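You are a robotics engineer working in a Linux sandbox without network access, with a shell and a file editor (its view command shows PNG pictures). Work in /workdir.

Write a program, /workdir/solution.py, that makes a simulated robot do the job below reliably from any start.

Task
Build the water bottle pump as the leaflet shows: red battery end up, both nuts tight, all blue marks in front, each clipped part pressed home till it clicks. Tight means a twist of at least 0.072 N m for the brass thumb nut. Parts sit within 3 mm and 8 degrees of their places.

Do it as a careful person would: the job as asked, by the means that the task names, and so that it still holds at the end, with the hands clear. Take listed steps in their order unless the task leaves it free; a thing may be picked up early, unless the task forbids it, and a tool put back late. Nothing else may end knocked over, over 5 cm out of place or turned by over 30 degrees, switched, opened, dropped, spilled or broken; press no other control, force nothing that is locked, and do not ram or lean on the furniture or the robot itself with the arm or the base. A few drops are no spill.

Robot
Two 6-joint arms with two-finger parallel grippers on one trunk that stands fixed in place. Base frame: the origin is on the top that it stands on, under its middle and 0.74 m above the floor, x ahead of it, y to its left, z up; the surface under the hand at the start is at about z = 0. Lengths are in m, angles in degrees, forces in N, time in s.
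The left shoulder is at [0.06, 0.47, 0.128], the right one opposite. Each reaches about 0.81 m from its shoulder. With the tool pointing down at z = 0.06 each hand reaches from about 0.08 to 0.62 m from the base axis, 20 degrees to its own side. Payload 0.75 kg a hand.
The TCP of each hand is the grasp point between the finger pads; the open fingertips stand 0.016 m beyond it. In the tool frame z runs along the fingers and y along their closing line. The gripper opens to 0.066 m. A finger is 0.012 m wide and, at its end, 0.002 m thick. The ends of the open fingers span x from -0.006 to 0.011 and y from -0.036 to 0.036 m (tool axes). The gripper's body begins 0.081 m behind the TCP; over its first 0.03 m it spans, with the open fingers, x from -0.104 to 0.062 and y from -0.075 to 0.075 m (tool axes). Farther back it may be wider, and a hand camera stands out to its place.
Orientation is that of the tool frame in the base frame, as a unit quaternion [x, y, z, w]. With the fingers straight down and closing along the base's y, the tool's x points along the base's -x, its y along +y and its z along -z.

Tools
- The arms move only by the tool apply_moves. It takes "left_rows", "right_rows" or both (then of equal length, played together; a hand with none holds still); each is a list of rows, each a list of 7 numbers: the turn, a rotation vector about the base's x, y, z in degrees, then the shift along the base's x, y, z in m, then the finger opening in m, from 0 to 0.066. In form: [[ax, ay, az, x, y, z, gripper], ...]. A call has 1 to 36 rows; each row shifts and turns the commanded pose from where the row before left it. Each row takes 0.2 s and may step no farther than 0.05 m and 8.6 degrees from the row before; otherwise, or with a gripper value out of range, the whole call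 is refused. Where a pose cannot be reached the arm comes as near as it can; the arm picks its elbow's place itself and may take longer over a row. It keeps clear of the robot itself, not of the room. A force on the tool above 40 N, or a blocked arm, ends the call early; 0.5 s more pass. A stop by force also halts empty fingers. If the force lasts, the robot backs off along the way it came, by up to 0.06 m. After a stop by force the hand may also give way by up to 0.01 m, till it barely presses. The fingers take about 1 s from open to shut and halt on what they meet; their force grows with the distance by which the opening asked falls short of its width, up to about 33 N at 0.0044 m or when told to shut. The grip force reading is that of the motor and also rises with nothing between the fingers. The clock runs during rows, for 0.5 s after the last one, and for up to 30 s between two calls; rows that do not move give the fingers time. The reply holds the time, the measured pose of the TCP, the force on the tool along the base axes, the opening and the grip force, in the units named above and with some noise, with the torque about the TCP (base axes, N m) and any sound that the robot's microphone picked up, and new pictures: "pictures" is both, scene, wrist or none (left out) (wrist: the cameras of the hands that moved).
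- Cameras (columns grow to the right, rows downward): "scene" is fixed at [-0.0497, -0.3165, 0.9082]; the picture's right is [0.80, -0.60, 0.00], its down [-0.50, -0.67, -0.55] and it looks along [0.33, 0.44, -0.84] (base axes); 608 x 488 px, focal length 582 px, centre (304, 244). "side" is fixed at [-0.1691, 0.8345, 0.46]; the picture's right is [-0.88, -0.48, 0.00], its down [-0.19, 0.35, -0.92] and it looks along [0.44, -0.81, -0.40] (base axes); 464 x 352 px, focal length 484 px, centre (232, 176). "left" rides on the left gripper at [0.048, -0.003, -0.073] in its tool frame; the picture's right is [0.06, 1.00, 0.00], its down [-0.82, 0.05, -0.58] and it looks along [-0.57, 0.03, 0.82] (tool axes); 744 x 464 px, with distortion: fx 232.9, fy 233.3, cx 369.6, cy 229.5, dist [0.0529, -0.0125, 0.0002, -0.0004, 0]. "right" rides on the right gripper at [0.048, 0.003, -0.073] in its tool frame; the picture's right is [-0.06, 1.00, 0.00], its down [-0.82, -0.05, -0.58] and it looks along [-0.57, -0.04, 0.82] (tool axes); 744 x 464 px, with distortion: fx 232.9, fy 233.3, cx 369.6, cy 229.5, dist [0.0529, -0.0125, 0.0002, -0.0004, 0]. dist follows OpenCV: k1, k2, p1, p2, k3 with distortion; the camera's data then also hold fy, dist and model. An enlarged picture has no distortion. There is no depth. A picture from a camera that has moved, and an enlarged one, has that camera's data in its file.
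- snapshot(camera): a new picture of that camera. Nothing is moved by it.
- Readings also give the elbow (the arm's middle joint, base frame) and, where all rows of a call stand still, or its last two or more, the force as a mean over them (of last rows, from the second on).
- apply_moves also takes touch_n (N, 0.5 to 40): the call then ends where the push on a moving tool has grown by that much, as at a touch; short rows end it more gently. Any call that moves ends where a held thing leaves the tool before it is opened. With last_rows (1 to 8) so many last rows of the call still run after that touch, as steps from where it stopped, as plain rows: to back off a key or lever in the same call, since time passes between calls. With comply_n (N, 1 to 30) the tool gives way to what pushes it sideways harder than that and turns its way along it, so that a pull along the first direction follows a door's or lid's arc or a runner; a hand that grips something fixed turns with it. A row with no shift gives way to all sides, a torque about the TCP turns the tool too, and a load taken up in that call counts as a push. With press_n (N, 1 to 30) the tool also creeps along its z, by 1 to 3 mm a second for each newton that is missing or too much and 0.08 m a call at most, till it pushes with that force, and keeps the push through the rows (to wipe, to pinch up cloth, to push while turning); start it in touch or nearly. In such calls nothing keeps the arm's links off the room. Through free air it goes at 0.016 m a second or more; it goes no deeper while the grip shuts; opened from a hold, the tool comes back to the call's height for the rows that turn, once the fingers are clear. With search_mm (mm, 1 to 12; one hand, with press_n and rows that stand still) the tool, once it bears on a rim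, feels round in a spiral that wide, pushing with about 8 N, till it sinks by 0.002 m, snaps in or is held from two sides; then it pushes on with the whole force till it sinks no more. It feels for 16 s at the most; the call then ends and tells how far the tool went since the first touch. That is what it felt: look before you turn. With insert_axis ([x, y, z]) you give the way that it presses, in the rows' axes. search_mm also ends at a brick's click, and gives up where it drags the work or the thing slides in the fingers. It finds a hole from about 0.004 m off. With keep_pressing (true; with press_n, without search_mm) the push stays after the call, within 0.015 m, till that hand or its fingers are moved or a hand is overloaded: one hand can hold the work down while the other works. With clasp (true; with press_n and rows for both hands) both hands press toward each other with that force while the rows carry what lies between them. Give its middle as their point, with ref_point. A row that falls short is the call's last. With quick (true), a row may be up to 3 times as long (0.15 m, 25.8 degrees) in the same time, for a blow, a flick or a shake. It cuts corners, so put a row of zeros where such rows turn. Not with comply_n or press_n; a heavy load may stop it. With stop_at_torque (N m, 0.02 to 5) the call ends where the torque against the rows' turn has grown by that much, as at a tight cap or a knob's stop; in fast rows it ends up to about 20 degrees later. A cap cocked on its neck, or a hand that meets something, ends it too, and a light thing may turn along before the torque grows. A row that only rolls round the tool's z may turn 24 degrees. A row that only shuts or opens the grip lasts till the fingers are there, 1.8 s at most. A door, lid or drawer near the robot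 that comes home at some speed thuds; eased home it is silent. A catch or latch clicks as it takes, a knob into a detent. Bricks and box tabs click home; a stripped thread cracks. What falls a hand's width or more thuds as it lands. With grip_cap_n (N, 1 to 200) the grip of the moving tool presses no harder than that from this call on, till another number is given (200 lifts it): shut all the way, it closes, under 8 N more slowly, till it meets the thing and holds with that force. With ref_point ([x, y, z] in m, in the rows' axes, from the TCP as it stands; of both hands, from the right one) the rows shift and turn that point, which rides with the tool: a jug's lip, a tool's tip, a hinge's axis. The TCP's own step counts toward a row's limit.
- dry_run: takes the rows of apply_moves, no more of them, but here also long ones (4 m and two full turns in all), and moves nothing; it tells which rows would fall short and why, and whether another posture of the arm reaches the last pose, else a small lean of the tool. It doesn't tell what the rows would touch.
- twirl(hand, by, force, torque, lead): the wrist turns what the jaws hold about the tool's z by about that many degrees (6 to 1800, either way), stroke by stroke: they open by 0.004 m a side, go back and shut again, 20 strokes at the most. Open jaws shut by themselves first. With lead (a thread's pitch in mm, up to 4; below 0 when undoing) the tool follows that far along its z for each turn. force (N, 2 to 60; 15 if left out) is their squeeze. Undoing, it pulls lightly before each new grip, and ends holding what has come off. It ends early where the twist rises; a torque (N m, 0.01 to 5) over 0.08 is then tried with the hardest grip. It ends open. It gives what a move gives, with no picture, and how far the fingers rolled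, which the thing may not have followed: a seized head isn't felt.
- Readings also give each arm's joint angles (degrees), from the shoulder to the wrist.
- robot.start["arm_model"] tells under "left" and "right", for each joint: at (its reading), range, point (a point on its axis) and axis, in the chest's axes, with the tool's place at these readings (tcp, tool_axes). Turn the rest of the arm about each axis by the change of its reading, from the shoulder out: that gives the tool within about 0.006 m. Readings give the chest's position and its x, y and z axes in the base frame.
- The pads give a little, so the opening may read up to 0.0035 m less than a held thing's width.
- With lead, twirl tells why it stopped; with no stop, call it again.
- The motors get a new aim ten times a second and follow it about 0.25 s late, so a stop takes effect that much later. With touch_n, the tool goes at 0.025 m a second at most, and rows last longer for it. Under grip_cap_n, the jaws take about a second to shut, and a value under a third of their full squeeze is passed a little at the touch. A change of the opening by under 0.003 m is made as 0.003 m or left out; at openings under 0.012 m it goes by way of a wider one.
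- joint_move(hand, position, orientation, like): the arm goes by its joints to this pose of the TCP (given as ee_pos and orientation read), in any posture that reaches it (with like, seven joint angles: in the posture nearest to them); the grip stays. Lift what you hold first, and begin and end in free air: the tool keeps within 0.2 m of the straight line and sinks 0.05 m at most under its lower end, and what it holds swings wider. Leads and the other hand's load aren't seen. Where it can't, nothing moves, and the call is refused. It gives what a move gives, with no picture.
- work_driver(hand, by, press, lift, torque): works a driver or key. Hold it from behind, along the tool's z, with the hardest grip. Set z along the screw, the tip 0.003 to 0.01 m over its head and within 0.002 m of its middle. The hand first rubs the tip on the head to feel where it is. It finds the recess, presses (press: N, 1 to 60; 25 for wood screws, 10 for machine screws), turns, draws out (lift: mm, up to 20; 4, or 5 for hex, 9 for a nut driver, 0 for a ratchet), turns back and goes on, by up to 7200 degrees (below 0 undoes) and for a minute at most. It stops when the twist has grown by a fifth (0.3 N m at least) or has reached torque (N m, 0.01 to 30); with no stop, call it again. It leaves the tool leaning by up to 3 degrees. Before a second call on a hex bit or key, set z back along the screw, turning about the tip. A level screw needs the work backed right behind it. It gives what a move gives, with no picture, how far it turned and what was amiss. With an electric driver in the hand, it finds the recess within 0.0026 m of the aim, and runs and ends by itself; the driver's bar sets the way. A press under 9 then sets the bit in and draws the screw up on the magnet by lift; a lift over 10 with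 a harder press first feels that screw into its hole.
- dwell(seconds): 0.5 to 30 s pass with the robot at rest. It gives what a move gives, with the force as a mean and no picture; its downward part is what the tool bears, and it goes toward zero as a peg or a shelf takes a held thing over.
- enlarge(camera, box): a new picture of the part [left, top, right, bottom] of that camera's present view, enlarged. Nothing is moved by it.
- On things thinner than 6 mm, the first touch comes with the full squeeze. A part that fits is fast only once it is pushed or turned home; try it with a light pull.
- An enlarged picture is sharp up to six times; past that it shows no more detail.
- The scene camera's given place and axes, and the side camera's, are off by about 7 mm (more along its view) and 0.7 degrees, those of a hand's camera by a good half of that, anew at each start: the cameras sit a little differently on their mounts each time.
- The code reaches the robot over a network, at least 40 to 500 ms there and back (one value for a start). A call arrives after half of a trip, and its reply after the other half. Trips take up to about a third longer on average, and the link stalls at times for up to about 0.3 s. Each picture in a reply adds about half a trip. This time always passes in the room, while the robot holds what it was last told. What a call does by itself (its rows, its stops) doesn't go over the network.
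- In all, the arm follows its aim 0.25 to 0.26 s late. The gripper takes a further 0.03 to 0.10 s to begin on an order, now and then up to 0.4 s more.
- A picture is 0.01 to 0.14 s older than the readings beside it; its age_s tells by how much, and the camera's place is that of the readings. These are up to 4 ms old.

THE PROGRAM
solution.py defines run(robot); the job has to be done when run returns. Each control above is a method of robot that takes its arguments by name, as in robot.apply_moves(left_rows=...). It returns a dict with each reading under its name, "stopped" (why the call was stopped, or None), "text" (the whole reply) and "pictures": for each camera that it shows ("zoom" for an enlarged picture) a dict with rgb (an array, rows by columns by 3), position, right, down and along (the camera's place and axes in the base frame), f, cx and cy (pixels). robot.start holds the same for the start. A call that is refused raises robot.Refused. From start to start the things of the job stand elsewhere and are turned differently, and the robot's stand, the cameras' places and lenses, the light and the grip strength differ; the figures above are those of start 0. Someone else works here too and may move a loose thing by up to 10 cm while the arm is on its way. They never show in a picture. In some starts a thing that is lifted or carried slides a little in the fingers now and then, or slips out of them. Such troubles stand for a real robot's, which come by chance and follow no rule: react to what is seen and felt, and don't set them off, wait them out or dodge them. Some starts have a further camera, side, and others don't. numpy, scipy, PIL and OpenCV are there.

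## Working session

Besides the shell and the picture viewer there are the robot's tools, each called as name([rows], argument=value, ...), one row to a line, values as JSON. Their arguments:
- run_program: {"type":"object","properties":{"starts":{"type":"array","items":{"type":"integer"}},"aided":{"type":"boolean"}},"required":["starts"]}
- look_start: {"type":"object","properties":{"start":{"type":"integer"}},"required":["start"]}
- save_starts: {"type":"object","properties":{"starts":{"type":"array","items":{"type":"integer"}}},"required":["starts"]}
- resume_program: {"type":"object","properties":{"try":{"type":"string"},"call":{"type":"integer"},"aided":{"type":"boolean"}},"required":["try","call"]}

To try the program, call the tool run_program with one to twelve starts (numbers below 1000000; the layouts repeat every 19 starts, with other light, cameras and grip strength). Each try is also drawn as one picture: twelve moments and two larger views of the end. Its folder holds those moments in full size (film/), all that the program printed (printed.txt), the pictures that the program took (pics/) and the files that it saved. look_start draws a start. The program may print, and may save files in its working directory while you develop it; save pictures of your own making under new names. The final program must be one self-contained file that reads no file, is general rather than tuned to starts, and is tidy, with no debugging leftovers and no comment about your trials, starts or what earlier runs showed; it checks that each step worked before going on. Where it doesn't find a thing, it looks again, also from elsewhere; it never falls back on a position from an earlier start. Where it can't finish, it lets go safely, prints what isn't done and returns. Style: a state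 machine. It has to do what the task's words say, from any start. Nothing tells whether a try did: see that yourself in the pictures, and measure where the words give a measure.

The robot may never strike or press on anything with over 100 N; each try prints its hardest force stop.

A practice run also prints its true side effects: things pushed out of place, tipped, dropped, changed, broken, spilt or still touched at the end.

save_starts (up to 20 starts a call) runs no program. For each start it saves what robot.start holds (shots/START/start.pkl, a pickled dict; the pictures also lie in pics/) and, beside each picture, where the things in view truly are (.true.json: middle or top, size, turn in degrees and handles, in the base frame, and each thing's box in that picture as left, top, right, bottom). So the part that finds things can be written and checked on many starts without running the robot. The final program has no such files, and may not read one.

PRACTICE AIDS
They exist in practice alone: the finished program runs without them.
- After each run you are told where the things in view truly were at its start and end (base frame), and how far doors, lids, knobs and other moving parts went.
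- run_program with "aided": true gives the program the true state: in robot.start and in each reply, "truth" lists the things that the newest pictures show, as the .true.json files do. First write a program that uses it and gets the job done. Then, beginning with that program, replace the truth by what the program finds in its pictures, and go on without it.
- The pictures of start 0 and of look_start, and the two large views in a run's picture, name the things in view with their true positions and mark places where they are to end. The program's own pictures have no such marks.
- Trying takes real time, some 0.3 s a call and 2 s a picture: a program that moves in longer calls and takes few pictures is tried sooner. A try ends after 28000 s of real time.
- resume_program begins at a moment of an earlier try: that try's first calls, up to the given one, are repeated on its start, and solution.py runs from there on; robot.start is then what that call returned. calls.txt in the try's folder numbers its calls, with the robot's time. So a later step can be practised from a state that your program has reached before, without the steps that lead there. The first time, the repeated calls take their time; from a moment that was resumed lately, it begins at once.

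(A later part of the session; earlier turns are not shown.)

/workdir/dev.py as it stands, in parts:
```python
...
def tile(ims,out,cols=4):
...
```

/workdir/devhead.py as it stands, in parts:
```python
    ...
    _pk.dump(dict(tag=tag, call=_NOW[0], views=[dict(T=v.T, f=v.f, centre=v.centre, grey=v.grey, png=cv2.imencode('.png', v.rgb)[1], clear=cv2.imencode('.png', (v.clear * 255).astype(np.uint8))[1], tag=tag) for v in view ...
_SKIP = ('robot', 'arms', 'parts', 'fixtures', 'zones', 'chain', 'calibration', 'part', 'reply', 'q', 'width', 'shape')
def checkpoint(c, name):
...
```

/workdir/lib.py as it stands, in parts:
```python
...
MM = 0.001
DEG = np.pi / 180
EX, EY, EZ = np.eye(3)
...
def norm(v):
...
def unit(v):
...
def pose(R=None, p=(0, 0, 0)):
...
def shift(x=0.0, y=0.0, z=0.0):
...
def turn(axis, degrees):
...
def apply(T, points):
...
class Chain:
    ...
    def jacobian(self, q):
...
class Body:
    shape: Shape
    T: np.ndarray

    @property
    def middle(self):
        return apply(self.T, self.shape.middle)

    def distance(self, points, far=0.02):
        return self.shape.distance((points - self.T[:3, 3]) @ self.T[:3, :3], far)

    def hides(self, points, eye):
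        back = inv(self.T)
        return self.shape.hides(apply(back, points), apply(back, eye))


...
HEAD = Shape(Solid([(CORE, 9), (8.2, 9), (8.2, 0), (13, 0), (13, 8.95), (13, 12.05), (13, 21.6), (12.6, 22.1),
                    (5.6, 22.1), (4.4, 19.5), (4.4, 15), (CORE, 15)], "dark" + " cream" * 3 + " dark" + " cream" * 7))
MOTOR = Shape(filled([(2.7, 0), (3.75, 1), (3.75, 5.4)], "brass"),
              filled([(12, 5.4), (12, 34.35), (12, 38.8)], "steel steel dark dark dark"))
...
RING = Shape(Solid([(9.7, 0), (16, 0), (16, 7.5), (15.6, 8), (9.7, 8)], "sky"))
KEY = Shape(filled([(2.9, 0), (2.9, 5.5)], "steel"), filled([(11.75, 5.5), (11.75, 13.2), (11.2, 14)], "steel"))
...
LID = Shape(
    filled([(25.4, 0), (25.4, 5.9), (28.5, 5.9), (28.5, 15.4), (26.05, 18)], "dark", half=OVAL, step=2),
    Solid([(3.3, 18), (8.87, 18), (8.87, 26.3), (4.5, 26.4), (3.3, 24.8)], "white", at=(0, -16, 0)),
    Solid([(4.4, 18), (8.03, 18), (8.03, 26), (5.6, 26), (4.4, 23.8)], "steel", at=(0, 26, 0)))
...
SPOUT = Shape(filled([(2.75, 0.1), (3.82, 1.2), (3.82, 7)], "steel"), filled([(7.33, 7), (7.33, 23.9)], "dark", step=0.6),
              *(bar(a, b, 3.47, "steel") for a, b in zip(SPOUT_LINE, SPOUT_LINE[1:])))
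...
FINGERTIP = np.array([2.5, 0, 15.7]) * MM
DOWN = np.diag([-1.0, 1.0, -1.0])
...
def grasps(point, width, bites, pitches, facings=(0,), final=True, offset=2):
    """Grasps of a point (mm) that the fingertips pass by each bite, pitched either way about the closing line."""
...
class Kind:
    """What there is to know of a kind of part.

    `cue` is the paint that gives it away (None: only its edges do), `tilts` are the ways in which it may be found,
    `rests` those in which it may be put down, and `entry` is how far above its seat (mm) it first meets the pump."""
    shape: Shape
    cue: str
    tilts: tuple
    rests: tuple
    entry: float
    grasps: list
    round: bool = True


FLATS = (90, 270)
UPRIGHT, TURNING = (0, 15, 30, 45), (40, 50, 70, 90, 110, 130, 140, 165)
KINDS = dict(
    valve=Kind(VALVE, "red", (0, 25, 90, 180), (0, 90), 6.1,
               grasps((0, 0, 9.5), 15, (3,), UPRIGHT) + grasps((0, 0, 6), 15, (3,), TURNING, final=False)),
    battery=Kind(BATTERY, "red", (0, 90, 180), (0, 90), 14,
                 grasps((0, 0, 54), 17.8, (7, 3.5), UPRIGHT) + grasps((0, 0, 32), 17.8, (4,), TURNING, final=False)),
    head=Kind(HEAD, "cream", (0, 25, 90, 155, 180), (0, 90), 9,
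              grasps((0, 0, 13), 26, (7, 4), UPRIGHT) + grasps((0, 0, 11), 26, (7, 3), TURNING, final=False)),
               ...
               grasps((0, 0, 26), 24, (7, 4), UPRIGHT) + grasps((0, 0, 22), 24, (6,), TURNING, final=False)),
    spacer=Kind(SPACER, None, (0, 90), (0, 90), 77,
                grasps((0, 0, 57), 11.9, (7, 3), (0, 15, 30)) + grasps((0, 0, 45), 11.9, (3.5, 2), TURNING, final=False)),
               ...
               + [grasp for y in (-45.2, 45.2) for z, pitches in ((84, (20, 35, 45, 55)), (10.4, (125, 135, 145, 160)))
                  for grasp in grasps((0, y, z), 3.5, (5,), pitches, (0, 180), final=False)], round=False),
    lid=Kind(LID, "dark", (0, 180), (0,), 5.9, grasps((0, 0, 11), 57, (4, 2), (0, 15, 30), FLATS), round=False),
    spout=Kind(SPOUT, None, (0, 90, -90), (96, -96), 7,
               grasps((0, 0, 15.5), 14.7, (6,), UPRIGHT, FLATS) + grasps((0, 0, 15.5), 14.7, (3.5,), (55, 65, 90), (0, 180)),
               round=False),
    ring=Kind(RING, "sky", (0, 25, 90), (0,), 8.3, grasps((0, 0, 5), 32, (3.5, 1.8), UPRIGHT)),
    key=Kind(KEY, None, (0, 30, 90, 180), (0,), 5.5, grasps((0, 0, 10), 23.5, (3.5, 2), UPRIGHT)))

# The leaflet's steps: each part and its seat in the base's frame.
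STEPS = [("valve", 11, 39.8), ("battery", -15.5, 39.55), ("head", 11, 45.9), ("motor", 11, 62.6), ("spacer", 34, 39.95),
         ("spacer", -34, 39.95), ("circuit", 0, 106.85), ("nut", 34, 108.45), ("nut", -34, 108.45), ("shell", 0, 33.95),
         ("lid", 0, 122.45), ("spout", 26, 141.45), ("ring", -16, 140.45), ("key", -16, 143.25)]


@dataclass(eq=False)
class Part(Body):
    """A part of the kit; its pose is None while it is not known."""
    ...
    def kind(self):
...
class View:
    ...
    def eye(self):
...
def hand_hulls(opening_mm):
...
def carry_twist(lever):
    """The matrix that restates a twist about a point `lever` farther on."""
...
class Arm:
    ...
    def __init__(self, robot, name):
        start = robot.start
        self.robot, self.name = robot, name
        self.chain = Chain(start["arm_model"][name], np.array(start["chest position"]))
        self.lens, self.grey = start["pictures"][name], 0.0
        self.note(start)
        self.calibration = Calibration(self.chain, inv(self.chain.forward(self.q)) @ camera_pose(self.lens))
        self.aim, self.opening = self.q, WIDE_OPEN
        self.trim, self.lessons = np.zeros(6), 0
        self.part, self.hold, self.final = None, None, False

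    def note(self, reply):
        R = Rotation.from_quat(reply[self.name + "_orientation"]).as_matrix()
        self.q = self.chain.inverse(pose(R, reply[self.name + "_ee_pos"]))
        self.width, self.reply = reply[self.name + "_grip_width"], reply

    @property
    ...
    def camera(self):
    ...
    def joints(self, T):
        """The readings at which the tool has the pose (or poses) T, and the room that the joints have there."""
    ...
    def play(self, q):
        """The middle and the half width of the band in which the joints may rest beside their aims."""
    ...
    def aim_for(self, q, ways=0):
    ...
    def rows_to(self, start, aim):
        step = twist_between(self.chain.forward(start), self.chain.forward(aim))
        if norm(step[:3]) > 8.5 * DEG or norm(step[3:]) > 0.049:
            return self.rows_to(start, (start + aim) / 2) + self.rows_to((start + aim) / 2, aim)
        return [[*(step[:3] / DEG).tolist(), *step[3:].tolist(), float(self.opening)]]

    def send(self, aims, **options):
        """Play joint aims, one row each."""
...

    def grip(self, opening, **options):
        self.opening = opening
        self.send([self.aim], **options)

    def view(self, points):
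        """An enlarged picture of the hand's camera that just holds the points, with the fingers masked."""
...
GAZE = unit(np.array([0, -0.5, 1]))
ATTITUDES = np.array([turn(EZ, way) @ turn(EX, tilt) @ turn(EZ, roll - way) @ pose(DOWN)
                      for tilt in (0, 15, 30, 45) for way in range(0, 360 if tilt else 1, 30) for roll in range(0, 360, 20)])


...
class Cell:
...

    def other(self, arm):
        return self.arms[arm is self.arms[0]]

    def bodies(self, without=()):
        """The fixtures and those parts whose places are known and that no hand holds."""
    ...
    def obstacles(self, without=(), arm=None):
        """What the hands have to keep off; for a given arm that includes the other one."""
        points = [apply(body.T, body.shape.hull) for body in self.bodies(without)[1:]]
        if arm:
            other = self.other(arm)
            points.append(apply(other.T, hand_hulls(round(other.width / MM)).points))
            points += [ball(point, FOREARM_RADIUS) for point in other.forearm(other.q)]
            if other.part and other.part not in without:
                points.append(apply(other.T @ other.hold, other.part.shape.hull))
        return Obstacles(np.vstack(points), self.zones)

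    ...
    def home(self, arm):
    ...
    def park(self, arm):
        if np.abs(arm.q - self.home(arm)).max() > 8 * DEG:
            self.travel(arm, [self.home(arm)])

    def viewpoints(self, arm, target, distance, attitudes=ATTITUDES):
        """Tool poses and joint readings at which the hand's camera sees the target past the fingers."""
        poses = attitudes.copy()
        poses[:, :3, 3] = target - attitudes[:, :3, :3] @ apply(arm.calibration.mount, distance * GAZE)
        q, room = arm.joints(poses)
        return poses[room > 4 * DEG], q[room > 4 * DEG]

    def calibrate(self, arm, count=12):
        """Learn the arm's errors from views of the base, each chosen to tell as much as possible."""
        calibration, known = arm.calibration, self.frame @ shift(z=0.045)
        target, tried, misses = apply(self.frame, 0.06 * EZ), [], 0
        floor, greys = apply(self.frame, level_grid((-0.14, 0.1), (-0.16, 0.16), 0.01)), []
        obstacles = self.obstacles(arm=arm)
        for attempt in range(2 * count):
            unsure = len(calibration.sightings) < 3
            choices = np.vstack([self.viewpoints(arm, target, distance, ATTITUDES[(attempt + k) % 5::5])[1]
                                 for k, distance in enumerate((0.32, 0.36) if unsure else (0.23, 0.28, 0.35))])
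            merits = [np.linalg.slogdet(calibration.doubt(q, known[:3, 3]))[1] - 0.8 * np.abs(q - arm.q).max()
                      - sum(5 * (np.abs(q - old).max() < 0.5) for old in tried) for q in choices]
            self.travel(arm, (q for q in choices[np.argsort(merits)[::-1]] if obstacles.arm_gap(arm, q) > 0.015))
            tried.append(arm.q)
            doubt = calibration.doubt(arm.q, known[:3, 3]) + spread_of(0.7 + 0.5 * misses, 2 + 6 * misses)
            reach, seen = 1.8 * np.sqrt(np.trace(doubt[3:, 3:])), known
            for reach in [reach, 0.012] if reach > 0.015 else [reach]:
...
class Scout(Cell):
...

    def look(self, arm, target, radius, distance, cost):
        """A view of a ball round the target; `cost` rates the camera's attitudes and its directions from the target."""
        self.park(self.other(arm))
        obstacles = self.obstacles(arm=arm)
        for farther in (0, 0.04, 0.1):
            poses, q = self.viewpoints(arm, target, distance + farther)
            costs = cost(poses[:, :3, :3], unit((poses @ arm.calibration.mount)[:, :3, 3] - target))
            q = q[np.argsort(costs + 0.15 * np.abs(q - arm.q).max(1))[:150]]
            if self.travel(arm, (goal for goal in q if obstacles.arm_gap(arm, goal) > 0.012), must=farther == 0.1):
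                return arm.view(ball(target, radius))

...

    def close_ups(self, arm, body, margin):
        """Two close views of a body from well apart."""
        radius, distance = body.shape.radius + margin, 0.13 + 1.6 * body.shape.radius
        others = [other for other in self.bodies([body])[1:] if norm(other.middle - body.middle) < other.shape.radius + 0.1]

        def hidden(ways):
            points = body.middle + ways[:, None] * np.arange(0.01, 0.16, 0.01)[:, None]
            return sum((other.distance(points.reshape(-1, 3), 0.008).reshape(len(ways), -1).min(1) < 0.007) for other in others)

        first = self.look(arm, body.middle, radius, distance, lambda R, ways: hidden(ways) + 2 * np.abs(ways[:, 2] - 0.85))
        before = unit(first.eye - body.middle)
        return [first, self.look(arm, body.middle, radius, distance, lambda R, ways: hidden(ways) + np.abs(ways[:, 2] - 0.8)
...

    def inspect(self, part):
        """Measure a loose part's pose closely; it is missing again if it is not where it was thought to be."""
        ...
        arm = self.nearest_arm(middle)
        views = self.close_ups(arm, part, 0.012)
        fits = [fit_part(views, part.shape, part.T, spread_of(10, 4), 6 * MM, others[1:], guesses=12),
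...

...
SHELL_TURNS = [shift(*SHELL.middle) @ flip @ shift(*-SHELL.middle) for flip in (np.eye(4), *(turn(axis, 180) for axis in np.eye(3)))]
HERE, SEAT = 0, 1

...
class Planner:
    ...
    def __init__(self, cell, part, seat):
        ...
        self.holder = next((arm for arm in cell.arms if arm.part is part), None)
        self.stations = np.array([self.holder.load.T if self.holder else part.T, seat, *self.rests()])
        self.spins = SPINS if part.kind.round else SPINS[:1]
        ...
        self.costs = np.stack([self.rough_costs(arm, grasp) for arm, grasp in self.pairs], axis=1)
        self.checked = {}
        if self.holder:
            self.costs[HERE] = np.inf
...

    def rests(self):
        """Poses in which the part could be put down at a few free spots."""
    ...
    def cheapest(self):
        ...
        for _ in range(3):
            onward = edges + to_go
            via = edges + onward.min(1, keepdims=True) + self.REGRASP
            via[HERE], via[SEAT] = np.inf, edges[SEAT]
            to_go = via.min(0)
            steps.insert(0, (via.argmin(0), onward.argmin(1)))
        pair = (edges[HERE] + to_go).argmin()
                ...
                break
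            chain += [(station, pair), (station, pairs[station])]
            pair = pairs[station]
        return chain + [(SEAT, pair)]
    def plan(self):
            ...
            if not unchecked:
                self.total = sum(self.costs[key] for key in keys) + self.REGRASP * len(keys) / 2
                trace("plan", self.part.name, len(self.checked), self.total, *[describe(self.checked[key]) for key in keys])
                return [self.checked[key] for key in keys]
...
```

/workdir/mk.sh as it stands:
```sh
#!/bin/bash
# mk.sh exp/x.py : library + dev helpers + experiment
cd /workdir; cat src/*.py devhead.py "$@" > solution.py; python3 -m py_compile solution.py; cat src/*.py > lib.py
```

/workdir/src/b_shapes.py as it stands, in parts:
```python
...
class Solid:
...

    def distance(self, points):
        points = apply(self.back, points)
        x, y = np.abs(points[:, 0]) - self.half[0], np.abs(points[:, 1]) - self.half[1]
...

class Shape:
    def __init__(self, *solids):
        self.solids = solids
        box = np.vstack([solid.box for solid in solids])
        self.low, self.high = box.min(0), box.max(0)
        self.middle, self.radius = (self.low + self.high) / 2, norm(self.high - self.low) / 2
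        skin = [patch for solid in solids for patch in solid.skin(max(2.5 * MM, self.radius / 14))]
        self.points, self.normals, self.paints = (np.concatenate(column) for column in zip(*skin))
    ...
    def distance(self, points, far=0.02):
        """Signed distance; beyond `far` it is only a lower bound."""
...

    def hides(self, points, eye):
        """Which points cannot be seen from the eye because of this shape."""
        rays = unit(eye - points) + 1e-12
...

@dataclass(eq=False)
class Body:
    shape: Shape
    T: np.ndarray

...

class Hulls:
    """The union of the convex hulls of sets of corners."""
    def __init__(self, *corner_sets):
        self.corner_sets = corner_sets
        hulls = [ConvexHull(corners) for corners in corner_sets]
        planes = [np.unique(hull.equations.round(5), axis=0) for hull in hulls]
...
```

run_program(starts=[2,3])

```text
start 2: the program ran to its end; ended at 356 s after 398 calls; force stops 0; side effects: none; picture: runs/018_start2/film.png
truly, at the start (base frame, m): red valve middle [0.284, 0.089, 0.017], turned -16.0 degrees; blue battery middle [0.296, 0.21, 0.042], turned -46.0 degrees; white spacer middle [0.31, 0.25, 0.043], turned -90.0 degrees; white spacer middle [0.31, 0.31, 0.043], turned -90.0 degrees; green circuit board middle [0.395, 0.25, 0.027], turned -90.0 degrees; blue lamp ring middle [0.352, -0.177, 0.013], turned 150.0 degrees; pump head middle [0.253, 0.183, 0.02], turned 93.0 degrees; pump motor middle [0.231, 0.431, 0.012], turned -140.0 degrees; brass thumb nut middle [0.24, -0.015, 0.014], turned -90.0 degrees; brass thumb nut middle [0.238, -0.114, 0.014], turned -102.0 degrees; black pump shell middle [0.447, -0.019, 0.038], turned -28.0 degrees; grey pump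 lid middle [0.32, -0.05, 0.022], turned -90.0 degrees; silver key middle [0.167, -0.127, 0.008], turned 61.0 degrees; steel spout middle [0.469, -0.115, 0.011], turned 142.0 degrees; pump base middle [0.345, 0.085, 0.067], turned -90.0 degrees; pump parts board middle [0.325, 0.085, 0.026], turned -90.0 degrees
truly, at the end (base frame, m): red valve middle [0.284, 0.089, 0.017], turned -16.0 degrees; blue battery middle [0.296, 0.21, 0.042], turned -46.0 degrees; white spacer middle [0.31, 0.25, 0.043], turned -90.0 degrees; white spacer middle [0.31, 0.31, 0.043], turned -90.0 degrees; green circuit board middle [0.395, 0.25, 0.027], turned -90.0 degrees; blue lamp ring middle [0.352, -0.177, 0.013], turned 150.0 degrees; pump head middle [0.253, 0.183, 0.02], turned 93.0 degrees; pump motor middle [0.231, 0.431, 0.012], turned -140.0 degrees; brass thumb nut middle [0.24, -0.015, 0.014], turned -90.0 degrees; brass thumb nut middle [0.238, -0.114, 0.014], turned -102.0 degrees; black pump shell middle [0.447, -0.019, 0.038], turned -28.0 degrees; grey pump lid middle [0.32, -0.05, 0.022], turned -90.0 degrees; silver key middle [0.167, -0.127, 0.008], turned 61.0 degrees; steel spout middle [0.469, -0.115, 0.011], turned 142.0 degrees; pump base middle [0.345, 0.085, 0.067], turned -90.0 degrees; pump parts board middle [0.325, 0.085, 0.026], turned -90.0 degrees

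start 3: the program ran to its end; ended at 350 s after 398 calls; force stops 0; side effects: none; picture: runs/018_start3/film.png
truly, at the start (base frame, m): red valve middle [0.394, 0.338, 0.017], turned -26.0 degrees; blue battery middle [0.328, 0.196, 0.042], turned 158.0 degrees; white spacer middle [0.31, 0.25, 0.043], turned -90.0 degrees; white spacer middle [0.31, 0.31, 0.043], turned -90.0 degrees; green circuit board middle [0.395, 0.25, 0.027], turned -90.0 degrees; blue lamp ring middle [0.146, -0.161, 0.004], turned 96.0 degrees; pump head middle [0.355, 0.365, 0.02], turned 75.0 degrees; pump motor middle [0.262, 0.137, 0.021], turned -40.0 degrees; brass thumb nut middle [0.24, -0.015, 0.014], turned -90.0 degrees; brass thumb nut middle [0.24, -0.07, 0.014], turned -90.0 degrees; black pump shell middle [0.415, -0.016, 0.038], turned 169.0 degrees; grey pump lid middle [0.304, -0.076, 0.022], turned 100.0 degrees; silver key middle [0.215, -0.138, 0.017], turned 42.0 degrees; steel spout middle [0.401, -0.114, 0.016], turned 142.0 degrees; green staff t-shirt middle [0.588, 0.398, 0.048], its own corners (two of the hem, then the upper outer ends) [[0.682, 0.406, 0.008], [0.578, 0.378, 0.006], [0.668, 0.527, 0.016], [0.657, 0.338, 0.005]], the middle of its top edge [0.477, 0.43, 0.008], 12% lying open; tea towel middle [0.291, 0.532, 0.02], its own corners [[0.404, 0.457, 0.029], [0.404, 0.606, 0.005], [0.19, 0.606, 0.005], [0.182, 0.461, 0.024]], 25% lying open
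truly, at the end (base frame, m): red valve middle [0.394, 0.338, 0.017], turned -26.0 degrees; blue battery middle [0.328, 0.196, 0.042], turned 158.0 degrees; white spacer middle [0.31, 0.25, 0.043], turned -90.0 degrees; white spacer middle [0.31, 0.31, 0.043], turned -90.0 degrees; green circuit board middle [0.395, 0.25, 0.027], turned -90.0 degrees; blue lamp ring middle [0.146, -0.161, 0.004], turned 96.0 degrees; pump head middle [0.355, 0.365, 0.02], turned 75.0 degrees; pump motor middle [0.262, 0.137, 0.021], turned -40.0 degrees; brass thumb nut middle [0.24, -0.015, 0.014], turned -90.0 degrees; brass thumb nut middle [0.24, -0.07, 0.014], turned -90.0 degrees; black pump shell middle [0.415, -0.016, 0.038], turned 169.0 degrees; grey pump lid middle [0.304, -0.076, 0.022], turned 100.0 degrees; silver key middle [0.215, -0.138, 0.017], turned 42.0 degrees; steel spout middle [0.401, -0.114, 0.016], turned 142.0 degrees; green staff t-shirt middle [0.588, 0.398, 0.048], its own corners (two of the hem, then the upper outer ends) [[0.682, 0.406, 0.008], [0.578, 0.378, 0.006], [0.668, 0.527, 0.016], [0.657, 0.338, 0.005]], the middle of its top edge [0.477, 0.43, 0.008], 12% lying open; tea towel middle [0.291, 0.532, 0.02], its own corners [[0.404, 0.457, 0.029], [0.404, 0.606, 0.005], [0.19, 0.606, 0.005], [0.182, 0.461, 0.024]], 25% lying open
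```

```bash
cd /workdir && cat runs/018*/log.txt | cut -d']' -f2- | cut -c1-200
```

```text
    > joint_move {'hand': 'right'} None []
 q0 [0.0, 20.81, 76.37, 0.0, 82.82, 0.0]
 jm 0.785 mean [-0.06, -0.06, 0.17, 0.22, 0.67, -0.24] sd [0.11, 0.15, 0.09, 0.44, 0.2, 0.58] dsd [0.49, 0.31, 0.93]
 rows 0.975 mean [0.04, -0.08, 0.1, 0.21, 0.5, -0.18] sd [0.12, 0.15, 0.1, 0.4, 0.32, 0.61] dsd [0.52, 0.46, 0.8]
 row1 0.78 mean [0.04, -0.2, 0.14, 0.46, 0.43, 0.47] sd [0.14, 0.15, 0.09, 0.3, 0.35, 0.41] dsd [0.36, 0.49, 0.62]
 jm 0.785 mean [0.04, -0.09, 0.1, 0.52, 0.51, -0.08] sd [0.1, 0.11, 0.11, 0.3, 0.31, 0.34] dsd [0.45, 0.52, 0.57]
 rows 0.975 mean [-0.01, -0.1, 0.14, 0.4, 0.27, -0.15] sd [0.14, 0.17, 0.11, 0.35, 0.31, 0.57] dsd [0.4, 0.41, 0.9]
 row1 0.785 mean [0.01, -0.18, 0.11, 0.13, 0.18, 0.08] sd [0.14, 0.16, 0.13, 0.3, 0.41, 0.78] dsd [0.37, 0.39, 0.85]
 q0 [0.0, 32.1, 58.03, 0.0, 89.87, 0.0]
 jm 0.785 mean [-0.0, -0.05, 0.1, 0.44, 0.51, -0.62] sd [0.12, 0.12, 0.11, 0.26, 0.32, 0.66] dsd [0.35, 0.43, 0.98]
 rows 0.98 mean [-0.01, 0.05, 0.09, 0.19, 0.04, -1.35] sd [0.12, 0.12, 0.1, 0.43, 0.39, 0.84] dsd [0.38, 0.42, 1.13]
 row1 0.775 mean [-0.01, 0.04, 0.09, -0.23, -0.43, -1.41] sd [0.12, 0.12, 0.1, 0.36, 0.51, 1.02] dsd [0.3, 0.45, 1.02]
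 jm 0.785 mean [-0.05, 0.09, 0.08, 0.01, 0.4, -1.16] sd [0.09, 0.25, 0.15, 0.66, 0.56, 1.1] dsd [0.48, 0.64, 0.92]
 rows 0.975 mean [0.01, 0.02, 0.15, 0.15, 0.09, -1.2] sd [0.14, 0.17, 0.14, 0.52, 0.35, 0.93] dsd [0.42, 0.44, 0.95]
 row1 0.795 mean [-0.09, 0.01, 0.11, -0.35, -0.62, -1.86] sd [0.13, 0.18, 0.13, 0.44, 0.35, 1.11] dsd [0.56, 0.42, 1.47]
 q0 [0.0, 42.92, 38.91, 0.0, 98.17, 0.0]
 jm 0.79 mean [0.0, -0.2, 0.16, 0.29, 0.6, 2.09] sd [0.17, 0.1, 0.08, 0.33, 0.42, 0.94] dsd [0.32, 0.49, 1.18]
 rows 0.985 mean [0.06, -0.25, 0.13, 0.57, 0.86, 2.05] sd [0.14, 0.13, 0.12, 0.41, 0.41, 1.01] dsd [0.42, 0.48, 1.15]
 row1 0.805 mean [-0.05, -0.27, 0.06, 1.12, 1.17, 1.64] sd [0.09, 0.11, 0.11, 0.59, 0.4, 1.04] dsd [0.5, 0.57, 1.24]
 jm 0.785 mean [-0.07, -0.22, 0.12, 0.36, 0.65, 2.06] sd [0.1, 0.1, 0.11, 0.25, 0.35, 0.95] dsd [0.36, 0.39, 1.27]
 rows 0.975 mean [-0.01, -0.18, 0.08, 0.79, 0.68, 1.79] sd [0.14, 0.08, 0.15, 0.26, 0.35, 0.98] dsd [0.27, 0.48, 1.21]
 row1 0.78 mean [-0.01, -0.41, 0.1, 1.54, 1.49, 1.81] sd [0.09, 0.1, 0.1, 0.51, 0.39, 0.93] dsd [0.32, 0.58, 1.5]
    > joint_move {'hand': 'right'} None []
 q0 [-0.01, 20.84, 76.32, -0.0, 82.84, -0.01]
 jm 0.77 mean [-0.11, -0.01, 0.04, 0.34, 0.19, 0.09] sd [0.12, 0.15, 0.12, 0.42, 0.34, 0.69] dsd [0.42, 0.43, 1.01]
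 rows 0.96 mean [0.08, -0.07, -0.04, 0.56, 0.58, -0.77] sd [0.12, 0.17, 0.11, 0.54, 0.6, 1.01] dsd [0.46, 0.65, 0.99]
 row1 0.77 mean [-0.07, -0.1, 0.03, 0.4, -0.18, 0.73] sd [0.11, 0.17, 0.11, 0.7, 0.86, 0.84] dsd [0.58, 0.69, 0.79]
 jm 0.765 mean [0.14, -0.18, 0.06, 0.41, 0.18, 0.06] sd [0.11, 0.12, 0.12, 0.28, 0.34, 0.47] dsd [0.32, 0.47, 0.7]
 rows 0.965 mean [0.04, -0.09, -0.06, 0.4, -0.03, -0.15] sd [0.18, 0.17, 0.13, 0.38, 0.44, 0.76] dsd [0.54, 0.61, 0.78]
 row1 0.77 mean [0.11, -0.26, -0.01, -0.41, -0.12, -0.13] sd [0.17, 0.14, 0.15, 0.56, 0.46, 1.03] dsd [0.43, 0.57, 0.72]
 q0 [-0.01, 32.14, 57.96, 0.0, 89.9, -0.01]
 jm 0.775 mean [0.09, 0.23, 0.0, 0.14, 0.19, -3.09] sd [0.12, 0.19, 0.11, 0.41, 0.36, 1.91] dsd [0.51, 0.47, 1.57]
 rows 0.96 mean [0.1, 0.34, -0.04, -0.16, 0.19, -3.73] sd [0.13, 0.24, 0.12, 0.68, 0.48, 2.01] dsd [0.82, 0.46, 1.4]
 row1 0.765 mean [-0.01, 0.17, 0.04, -0.39, -1.0, -3.06] sd [0.13, 0.16, 0.12, 0.85, 0.4, 2.25] dsd [0.43, 0.47, 1.62]
 jm 0.785 mean [0.11, 0.14, -0.06, 0.33, -0.23, -0.81] sd [0.12, 0.09, 0.18, 0.51, 0.81, 0.71] dsd [0.52, 0.5, 0.77]
 rows 0.965 mean [0.08, 0.11, -0.0, 0.19, -0.03, -2.01] sd [0.12, 0.16, 0.15, 0.51, 0.56, 1.38] dsd [0.4, 0.61, 0.92]
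 row1 0.77 mean [-0.03, -0.03, -0.02, -0.13, -0.62, -1.06] sd [0.14, 0.15, 0.12, 0.54, 0.47, 0.76] dsd [0.59, 0.65, 0.94]
 q0 [-0.01, 42.99, 38.77, -0.0, 98.24, -0.01]
 jm 0.775 mean [0.06, -0.45, 0.09, -0.15, 0.02, 3.72] sd [0.08, 0.13, 0.18, 0.71, 0.37, 2.13] dsd [0.6, 0.5, 2.44]
 rows 0.96 mean [0.09, -0.18, 0.02, 0.48, 0.29, 1.73] sd [0.11, 0.12, 0.15, 0.67, 0.64, 1.17] dsd [0.56, 0.35, 1.32]
 row1 0.795 mean [0.06, -0.21, 0.02, 1.03, 0.73, -0.03] sd [0.12, 0.14, 0.13, 0.49, 0.5, 1.39] dsd [0.6, 0.47, 1.43]
 jm 0.765 mean [-0.02, -0.16, 0.02, 0.33, 0.15, 1.31] sd [0.15, 0.13, 0.14, 0.24, 0.4, 1.23] dsd [0.36, 0.56, 1.32]
 rows 0.96 mean [0.08, -0.22, 0.0, 0.45, -0.04, 1.26] sd [0.1, 0.1, 0.11, 0.46, 0.43, 1.54] dsd [0.52, 0.51, 1.56]
 row1 0.785 mean [0.07, -0.28, -0.01, 1.13, 0.43, 1.24] sd [0.1, 0.12, 0.14, 0.44, 0.56, 1.55] dsd [0.34, 0.51, 1.54]
```

```bash
cd /workdir && cp -r src src_ctx4 && python3 - <<'EOF'
import re
def sub(f,a,b,n=1):
    s=open('src/'+f).read();assert s.count(a)>=1,(f,a);open('src/'+f,'w').write(s.replace(a,b) if n==0 else s.replace(a,b,n))
# ---- shapes: common base
s=open('src/b_shapes.py').read()
i=s.index('    def hides(self, points, eye):\n        """Which');j=s.index('@dataclass(eq=False)\nclass Body')
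hides=s[i:j];s=s[:i].rstrip()+'\n\n\n'+s[j:]
s=s.replace('''class Shape:
    def __init__(self, *solids):
        self.solids = solids
        box = np.vstack([solid.box for solid in solids])
        self.low, self.high = box.min(0), box.max(0)
        self.middle, self.radius = (self.low + self.high) / 2, norm(self.high - self.low) / 2
''','''class Volume:
    """Something within the bounds of some corners that can tell its `distance` from points."""

    def __init__(self, corners):
        self.low, self.high = corners.min(0), corners.max(0)
        self.middle, self.radius = (self.low + self.high) / 2, norm(self.high - self.low) / 2

'''+hides.replace('this shape','it')+'''class Shape(Volume):
    def __init__(self, *solids):
        super().__init__(np.vstack([solid.box for solid in solids]))
        self.solids = solids
''')
s=s.replace('    shape: Shape\n    T','    shape: Volume\n    T').replace('class Hulls:','class Hulls(Volume):')
s=s.replace('        self.corner_sets = corner_sets\n','        super().__init__(np.vstack(corner_sets))\n').replace('''    def distance(self, points):
        gaps = self.planes''','''    def distance(self, points, far=None):
        gaps = self.planes''')
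open('src/b_shapes.py','w').write(s)
EOF
grep -n "corner_sets" src/*.py *.py | grep -v "^lib\|^solution" | head; sed -n '/^class Volume/,/^class Body/p' src/b_shapes.py | head -60
```

```text
src/b_shapes.py:208:    def __init__(self, *corner_sets):
src/b_shapes.py:209:        super().__init__(np.vstack(corner_sets))
src/b_shapes.py:210:        hulls = [ConvexHull(corners) for corners in corner_sets]
src/b_shapes.py:215:        self.points = np.vstack([*corner_sets, *(a + np.outer(spaced(norm(b - a), 14 * MM), b - a) for a, b in sides)])
class Volume:
    """Something within the bounds of some corners that can tell its `distance` from points."""

    def __init__(self, corners):
        self.low, self.high = corners.min(0), corners.max(0)
        self.middle, self.radius = (self.low + self.high) / 2, norm(self.high - self.low) / 2

    def hides(self, points, eye):
        """Which points cannot be seen from the eye because of it."""
        rays = unit(eye - points) + 1e-12
        crossings = np.array([self.low - points, self.high - points]) / rays
        travelled = np.maximum(crossings.min(0).max(1), 0.0) + 0.1 * MM
        end = np.minimum(crossings.max(0).min(1), norm(eye - points))
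        hidden = np.zeros(len(points), bool)
        live = np.flatnonzero(travelled < end)
        for k in range(24):
            if len(live) == 0:
                break
            gaps = self.distance(points[live] + travelled[live, None] * rays[live])
            hidden[live] = gaps < 0
            travelled[live] += gaps + (0.4 + 0.12 * k) * MM
            live = live[(gaps >= 0) & (travelled[live] < end[live])]
        return hidden


class Shape(Volume):
    def __init__(self, *solids):
        super().__init__(np.vstack([solid.box for solid in solids]))
        self.solids = solids
        skin = [patch for solid in solids for patch in solid.skin(max(2.5 * MM, self.radius / 14))]
        self.points, self.normals, self.paints = (np.concatenate(column) for column in zip(*skin))
        self.hull = np.vstack([self.points, *(apply(solid.at, solid.rims[0, ::3]) for solid in solids)])

    def edges(self, eye):
        return np.concatenate([solid.edges(eye) for solid in self.solids], axis=1)

    def distance(self, points, far=0.02):
        """Signed distance; beyond `far` it is only a lower bound."""
        gaps = norm(np.maximum(np.maximum(self.low - points, points - self.high), 0))
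        near = gaps < far
        if near.any():
            gaps[near] = np.min([solid.distance(points[near]) for solid in self.solids], axis=0)
        return gaps


@dataclass(eq=False)
class Body:
```

```bash
cd /workdir && cat > ed.py <<'EOF'
def sub(f,a,b,n=1):
    import glob
    f=glob.glob(f'/workdir/src/{f}*')[0];s=open(f).read();assert s.count(a)>=1,(f,a);open(f,'w').write(s.replace(a,b) if n==0 else s.replace(a,b,n))
def between(f,a,z,b):
    import glob
    f=glob.glob(f'/workdir/src/{f}*')[0];s=open(f).read();i=s.index(a);j=s.index(z,i) if z else len(s);open(f,'w').write(s[:i]+b+s[j:])
EOF
python3 - <<'EOF'
from ed import *
# kinds
between('c_tkinds','    """What there is to know','FLATS =','''    """What there is to know of a kind of part.

    `cue` is the paint that gives it away (None: only its edges do), `tilts` are the ways in which it may be found,
    `rests` those in which it may be put down (none: it goes from hand to hand), and `entry` is how far above its
    seat (mm) it first meets the pump.  A part that clips in has `pushes`, the ways of setting the fingertips on it;
    if that list is empty, it is pressed home in the grip."""
    shape: Shape
    cue: str
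    tilts: tuple
    rests: tuple
    entry: float
    grasps: list
    pushes: list = None
    round: bool = True


def pushes(height, opening, facings=(0,)):
    return grasps((0, 0, height), opening, (0,), (0, 10), facings, offset=2.5)


''')
between('c_tkinds','    head=Kind','    spacer=Kind','''    head=Kind(HEAD, "cream", (0, 25, 90, 155, 180), (0, 90), 8.5,
              grasps((0, 0, 13), 26, (7, 4), UPRIGHT) + grasps((0, 0, 11), 26, (7, 3), TURNING, final=False), pushes(22.1, 16)),
    motor=Kind(MOTOR, None, (0, 90, 180), (90,), 5.4,
               grasps((0, 0, 26), 24, (7, 4), UPRIGHT) + grasps((0, 0, 22), 24, (6,), TURNING, final=False), pushes(38.8, 13)),
''')
between('c_tkinds','                  for grasp in grasps((0, y, z), 3.5','\n@dataclass(eq=False)\nclass Part','''                  for grasp in grasps((0, y, z), 3.5, (5,), pitches, (0, 180), final=False)],
               pushes(94.4, 64, (56, 124, 236, 304)), round=False),
    lid=Kind(LID, "dark", (0, 180), (0,), 5.9, grasps((0, 0, 11), 57, (4, 2), (0, 15, 30), FLATS), pushes(18, 34, FLATS),
             round=False),
    spout=Kind(SPOUT, None, (0, 90, -90), (), 7,
               grasps((0, 0, 31), 6.9, (4,), (0, 15, 30), FLATS)
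               + grasps((0, 0, 13), 14.7, (4.5, 3), (90, 105, 120), (0, 180), final=False), [], round=False),
    ring=Kind(RING, "sky", (0, 25, 90), (0,), 8.3, grasps((0, 0, 5), 32, (3.5, 1.8), UPRIGHT), pushes(8, 24)),
    key=Kind(KEY, None, (0, 30, 90, 180), (0,), 5.5, grasps((0, 0, 10), 23.5, (3.5, 2), UPRIGHT), pushes(14, 13)))

# The leaflet's steps: each part and its seat in the base's frame.
STEPS = [("valve", 11, 41), ("battery", -15.5, 40.1), ("head", 11, 46.5), ("motor", 11, 63.2), ("spacer", 34, 39.95),
         ("spacer", -34, 39.95), ("circuit", 0, 107.4), ("nut", 34, 109), ("nut", -34, 109), ("shell", 0, 33.95),
         ("lid", 0, 122.45), ("spout", 26, 141.45), ("ring", -16, 140.45), ("key", -16, 143.25)]

''')
# arm
sub('e_arm','''        self.width, self.reply = reply[self.name + "_grip_width"], reply
''','''        self.width, self.force, self.torque = (np.array(reply[f"{self.name}_{key}"])[()]
                                               for key in ("grip_width", "contact_force", "ft_torque"))
        self.reply = reply
        self.heard += reply.get("heard", "")
''')
sub('e_arm','self.lens, self.grey = start["pictures"][name], 0.0','self.lens, self.grey, self.heard = start["pictures"][name], 0.0, ""')
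sub('e_arm','''    @property
    def load(self):''','''    @property
    def hand(self):
        return Body(hand_hulls(round(self.width / MM)), self.T)

    @property
    def load(self):''')
sub('e_arm','''        if norm(step[:3]) > 8.5 * DEG or''','''        only_rolls = (start == aim)[:5].all()
        if norm(step[:3]) > (23 if only_rolls else 8.5) * DEG or''')
sub('e_arm','''    def grip(self''','''    def bear_down(self, T, force):
        """Push the fingertips down with a force, at the height that they have, over their place in the pose T."""
        T = shift(z=(apply(self.T, FINGERTIP) - apply(T, FINGERTIP))[2]) @ T
        q = self.joints(T)[0]
        give = -force * (carry_twist(T[:3, :3] @ FINGERTIP) @ self.chain.jacobian(q + self.calibration.zeros))[5] / self.STIFFNESS
        self.send(list(np.linspace(self.aim, self.aim_for(q, np.tanh(give / self.play(q)[1])) + give, 4)[1:]))

    def relax(self):
        """Stop pushing on anything."""
        self.send([self.aim_for(self.q)])

    def roll(self, by):
        self.send([self.aim + np.eye(6)[5] * by])

    def grip(self''')
# cell
sub('f_cell','''ATTITUDES = np.array([turn(EZ, way) @ turn(EX, tilt) @ turn(EZ, roll - way) @ pose(DOWN)
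                      for tilt in (0, 15, 30, 45) for way in range(0, 360 if tilt else 1, 30) for roll in range(0, 360, 20)])
''','''

def attitudes(*tilts):
    """Tool poses that lean from straight down by each tilt, every way and with every roll."""
    return np.array([turn(EZ, way) @ turn(EX, tilt) @ turn(EZ, roll - way) @ pose(DOWN)
                     for tilt in tilts for way in range(0, 360 if tilt else 1, 30) for roll in range(0, 360, 20)])


STEEP, SHALLOW = attitudes(0, 15, 30, 45), attitudes(40, 55, 70)
''')
sub('f_cell','''attitudes=ATTITUDES):''','''leans):''')
sub('f_cell','''        poses = attitudes.copy()
        poses[:, :3, 3] = target - attitudes[:, :3, :3]''','''        poses = leans.copy()
        poses[:, :3, 3] = target - leans[:, :3, :3]''')
sub('f_cell','ATTITUDES[','STEEP[')
sub('f_cell','''            points.append(apply(other.T, hand_hulls(round(other.width / MM)).points))''','''            points.append(apply(other.T, other.hand.shape.points))''')
sub('f_cell','''        if np.abs(arm.q - self.home(arm))''','''        if not arm.part and np.abs(arm.q - self.home(arm))''')
sub('f_cell','''    def other(self, arm):''','''    @property
    def base(self):
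        return self.fixtures[1]

    def other(self, arm):''')
# find
sub('g_find','def look(self, arm, target, radius, distance, cost):','def look(self, arm, target, radius, distance, cost, leans=STEEP):')
sub('g_find','distance + farther)','distance + farther, leans)')
between('g_find','    def close_ups','    def inspect','''    def screens(self, arm, without):
        """What may hide things from an arm's camera."""
        return [self.other(arm).hand, *(body for body in self.bodies()[1:] if body not in without)]

    def close_ups(self, arm, body, target, radius, steep=True):
        """Two views, from well apart, of a ball round the target, with as little as may be hiding the body."""
        leans, slope = (STEEP, 0.83) if steep else (SHALLOW, 0.45)
        screens = [other for other in self.screens(arm, [body]) if norm(other.middle - body.middle) < other.shape.radius + 0.1]
        points = apply(body.T, body.shape.hull[::len(body.shape.hull) // 9])
        views = []

        def cost(R, ways):
            eyes, spots = np.repeat(target + 0.25 * ways, len(points), axis=0), np.tile(points, (len(ways), 1))
            hidden = np.zeros(len(spots), bool)
            for screen in screens:
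                hidden |= screen.hides(spots, eyes)
            return (3 * hidden.reshape(len(ways), -1).mean(1) + 1.5 * np.abs(ways[:, 2] - slope)
                    + sum(2.5 * np.maximum(np.abs(ways @ unit(view.eye - target)) - 0.55, 0) for view in views))

        for _ in range(2):
            views.append(self.look(arm, target, radius, 0.11 + 1.6 * radius, cost, leans))
        return views

''')
sub('g_find','self.close_ups(arm, part, 0.012)','self.close_ups(arm, part, middle, part.shape.radius + 0.012)')
# planner
sub('h_plan','HERE, SEAT = 0, 1','''MEETINGS = np.vstack([shift(*spot) @ STEEP[k::2] @ pose(DOWN) for k, spot in enumerate([(0.27, 0.03, 0.26), (0.3, 0.12, 0.29)])])
HERE, SEAT = 0, 1''')
sub('h_plan','seat, *self.rests()])','seat, *(self.rests() if part.kind.rests else MEETINGS)])')
sub('h_plan','''        self.checked = {}
''','''        self.checked, self.clashes = {}, np.zeros((1, len(self.pairs)))
        if not part.kind.rests:
            self.clashes = np.array([[0 if giver is not taker and taken.final and not given.final else np.inf
                                      for taker, taken in self.pairs] for giver, given in self.pairs])
''')
sub('h_plan','''            onward = edges + to_go
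            via = edges + onward.min(1, keepdims=True) + self.REGRASP''','''            onward = (edges + to_go)[:, None] + self.clashes
            via = edges + onward.min(2) + self.REGRASP''')
sub('h_plan','onward.argmin(1)))','np.broadcast_to(onward.argmin(2), via.shape)))')
sub('h_plan','''(station, pairs[station])]
            pair = pairs[station]''','''(station, pairs[station, pair])]
            pair = pairs[station, pair]''')
sub('h_plan','''                self.total = sum(self.costs[key] for key in keys) + self.REGRASP * len(keys) / 2
''','')
sub('h_plan','len(self.checked), self.total,','len(self.checked), sum(self.costs[key] for key in keys),')
EOF
sed -i 's/^_SKIP = (/_SKIP = ("force", "torque", /' devhead.py; ./mk.sh exp/jm.py; export OMP_NUM_THREADS=1 OPENBLAS_NUM_THREADS=1; nproc; for s in 3 4 5 7 8 9 10 12; do (python3 t7.py spout,shell,motor 14:$s > v/o$s 2>&1 &) ; done; sleep 100; cat v/o{3,4,5,7,8,9,10,12} | cut -c1-330
```

```text
1
== 14:3
motor 0.3 65 2.7 l(24,15 t46@-36 x@-66 p45 c0.25 o4.5) l(34,10 t45@-90 x@90 p45 c0.25 o3.0)
shell 0.5 217 0.9 r(44,-7 t45@79 x@-101 p45 c0.0 o7.0) r(20,5 t45@120 x@120 p45 c0.0 o7.0) l(23,8 t0@0 x@30 p0 c0.0 o4.5) l(34,8 t0@0 x@90 p0 c0.0 o3.0)
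spout 0.2 7 0.9 r(36,-10 t11@-134 x@-129 p90 c0.0 o7.0) r(27,3 t46@104 x@-90 p90 c0.0 o7.0) l(27,6 t45@-90 x@7 p0 c0.0 o7.0) l(34,11 t0@0 x@90 p0 c0.0 o3.0)
== 14:4
motor 0.7 335 1.9 l(25,0 t4@49 x@138 p90 c0.0 o7.0) l(23,14 t0@-90 x@-0 p90 c0.0 o7.0) l(22,14 t45@-0 x@-0 p45 c0.0 o7.0) l(35,5 t45@-90 x@90 p45 c0.0 o3.0)
shell 0.3 NO WAY
spout 0.1 8 1.0 r(46,-12 t5@-113 x@-39 p90 c0.0 o4.5) r(27,3 t46@104 x@-90 p90 c0.0 o7.0) l(27,6 t45@-90 x@-173 p0 c0.0 o7.0) l(35,6 t0@0 x@-90 p0 c0.0 o3.0)
== 14:5
motor 0.2 22 2.1 l(26,13 t44@-27 x@-14 p45 c0.0 o4.5) l(34,10 t45@-90 x@90 p45 c0.0 o3.0)
shell 0.9 562 1.3 l(35,-7 t35@-7 x@-7 p125 c0.0 o7.0) l(17,17 t35@180 x@180 p125 c0.0 o7.0) l(8,17 t45@0 x@-0 p45 c0.0 o7.0) l(21,12 t45@-140 x@40 p45 c0.0 o7.0) l(23,8 t0@0 x@130 p0 c0.0 o4.5) l(34,8 t0@0 x@90 p0 c0.0 o3.0)
spout 0.1 7 0.8 r(40,-12 t5@-133 x@-150 p90 c0.0 o7.0) r(27,3 t46@104 x@-90 p90 c0.0 o7.0) l(27,6 t45@-90 x@7 p0 c0.0 o7.0) l(34,11 t0@0 x@90 p0 c0.0 o3.0)
== 14:7
motor 0.2 27 1.8 l(25,22 t44@24 x@20 p45 c0.0 o7.0) l(35,9 t45@-89 x@91 p45 c0.0 o3.0)
shell 0.3 NO WAY
spout 0.4 NO WAY
== 14:8
motor 0.9 486 2.0 l(24,15 t1@2 x@-32 p90 c0.0 o7.0) l(22,11 t0@70 x@160 p90 c0.0 o7.0) l(21,11 t45@-20 x@-20 p45 c0.0 o7.0) l(33,9 t45@-89 x@91 p45 c0.0 o3.0)
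shell 0.3 NO WAY
spout 0.1 8 0.8 r(40,-13 t11@-58 x@-59 p90 c0.0 o7.0) r(27,3 t45@60 x@-120 p90 c0.0 o7.0) l(29,6 t45@-120 x@150 p0 c0.0 o7.0) l(33,11 t0@0 x@-89 p0 c0.0 o3.0)
== 14:9
motor 0.7 359 1.9 l(36,12 t5@150 x@-140 p90 c0.0 o7.0) l(22,13 t0@70 x@160 p90 c0.0 o7.0) l(20,14 t45@-20 x@-20 p45 c0.0 o7.0) l(34,4 t45@-90 x@90 p45 c0.0 o3.0)
shell 0.5 226 0.9 r(40,-15 t45@94 x@-86 p45 c0.0 o7.0) r(28,-0 t45@100 x@100 p45 c0.0 o7.0) l(23,-0 t0@0 x@10 p0 c0.0 o4.5) l(34,3 t0@0 x@90 p0 c0.0 o3.0)
spout 0.2 NO WAY
== 14:10
motor 0.2 15 1.9 l(26,38 t46@30 x@-149 p45 c0.0 o7.0) l(37,10 t45@-89 x@-89 p45 c0.0 o3.0)
shell 0.7 399 1.6 l(47,-1 t35@-65 x@116 p125 c0.0 o7.0) l(20,8 t35@180 x@0 p125 c0.0 o7.0) l(11,17 t45@0 x@-0 p45 c0.0 o7.0) l(15,11 t45@-160 x@20 p45 c0.0 o7.0) l(16,7 t0@0 x@110 p0 c0.0 o4.5) l(37,8 t0@0 x@91 p0 c0.0 o3.0)
spout 0.1 10 1.0 r(37,-17 t4@51 x@-128 p105 c0.0 o7.0) r(27,3 t61@101 x@-95 p105 c0.0 o7.0) l(27,6 t45@-90 x@-173 p0 c0.0 o7.0) l(37,11 t0@0 x@-89 p0 c0.0 o3.0)
== 14:12
motor 1.0 404 1.9 l(22,14 t2@-77 x@-148 p90 c0.0 o7.0) l(23,13 t0@70 x@160 p90 c0.0 o7.0) l(22,14 t45@-20 x@-20 p45 c0.0 o7.0) l(36,6 t45@-90 x@90 p45 c0.0 o3.0)
shell 0.4 147 0.9 r(40,-16 t35@91 x@-87 p55 c0.0 o7.0) r(19,7 t55@120 x@120 p55 c0.0 o7.0) l(15,6 t0@0 x@-150 p0 c0.0 o4.5) l(36,5 t0@0 x@-90 p0 c0.0 o3.0)
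spout 0.1 8 0.9 r(36,-22 t13@-74 x@-80 p90 c0.0 o7.0) r(27,3 t46@104 x@-90 p90 c0.0 o7.0) l(27,6 t45@-90 x@-173 p0 c0.0 o7.0) l(36,7 t0@0 x@-90 p0 c0.0 o3.0)
```

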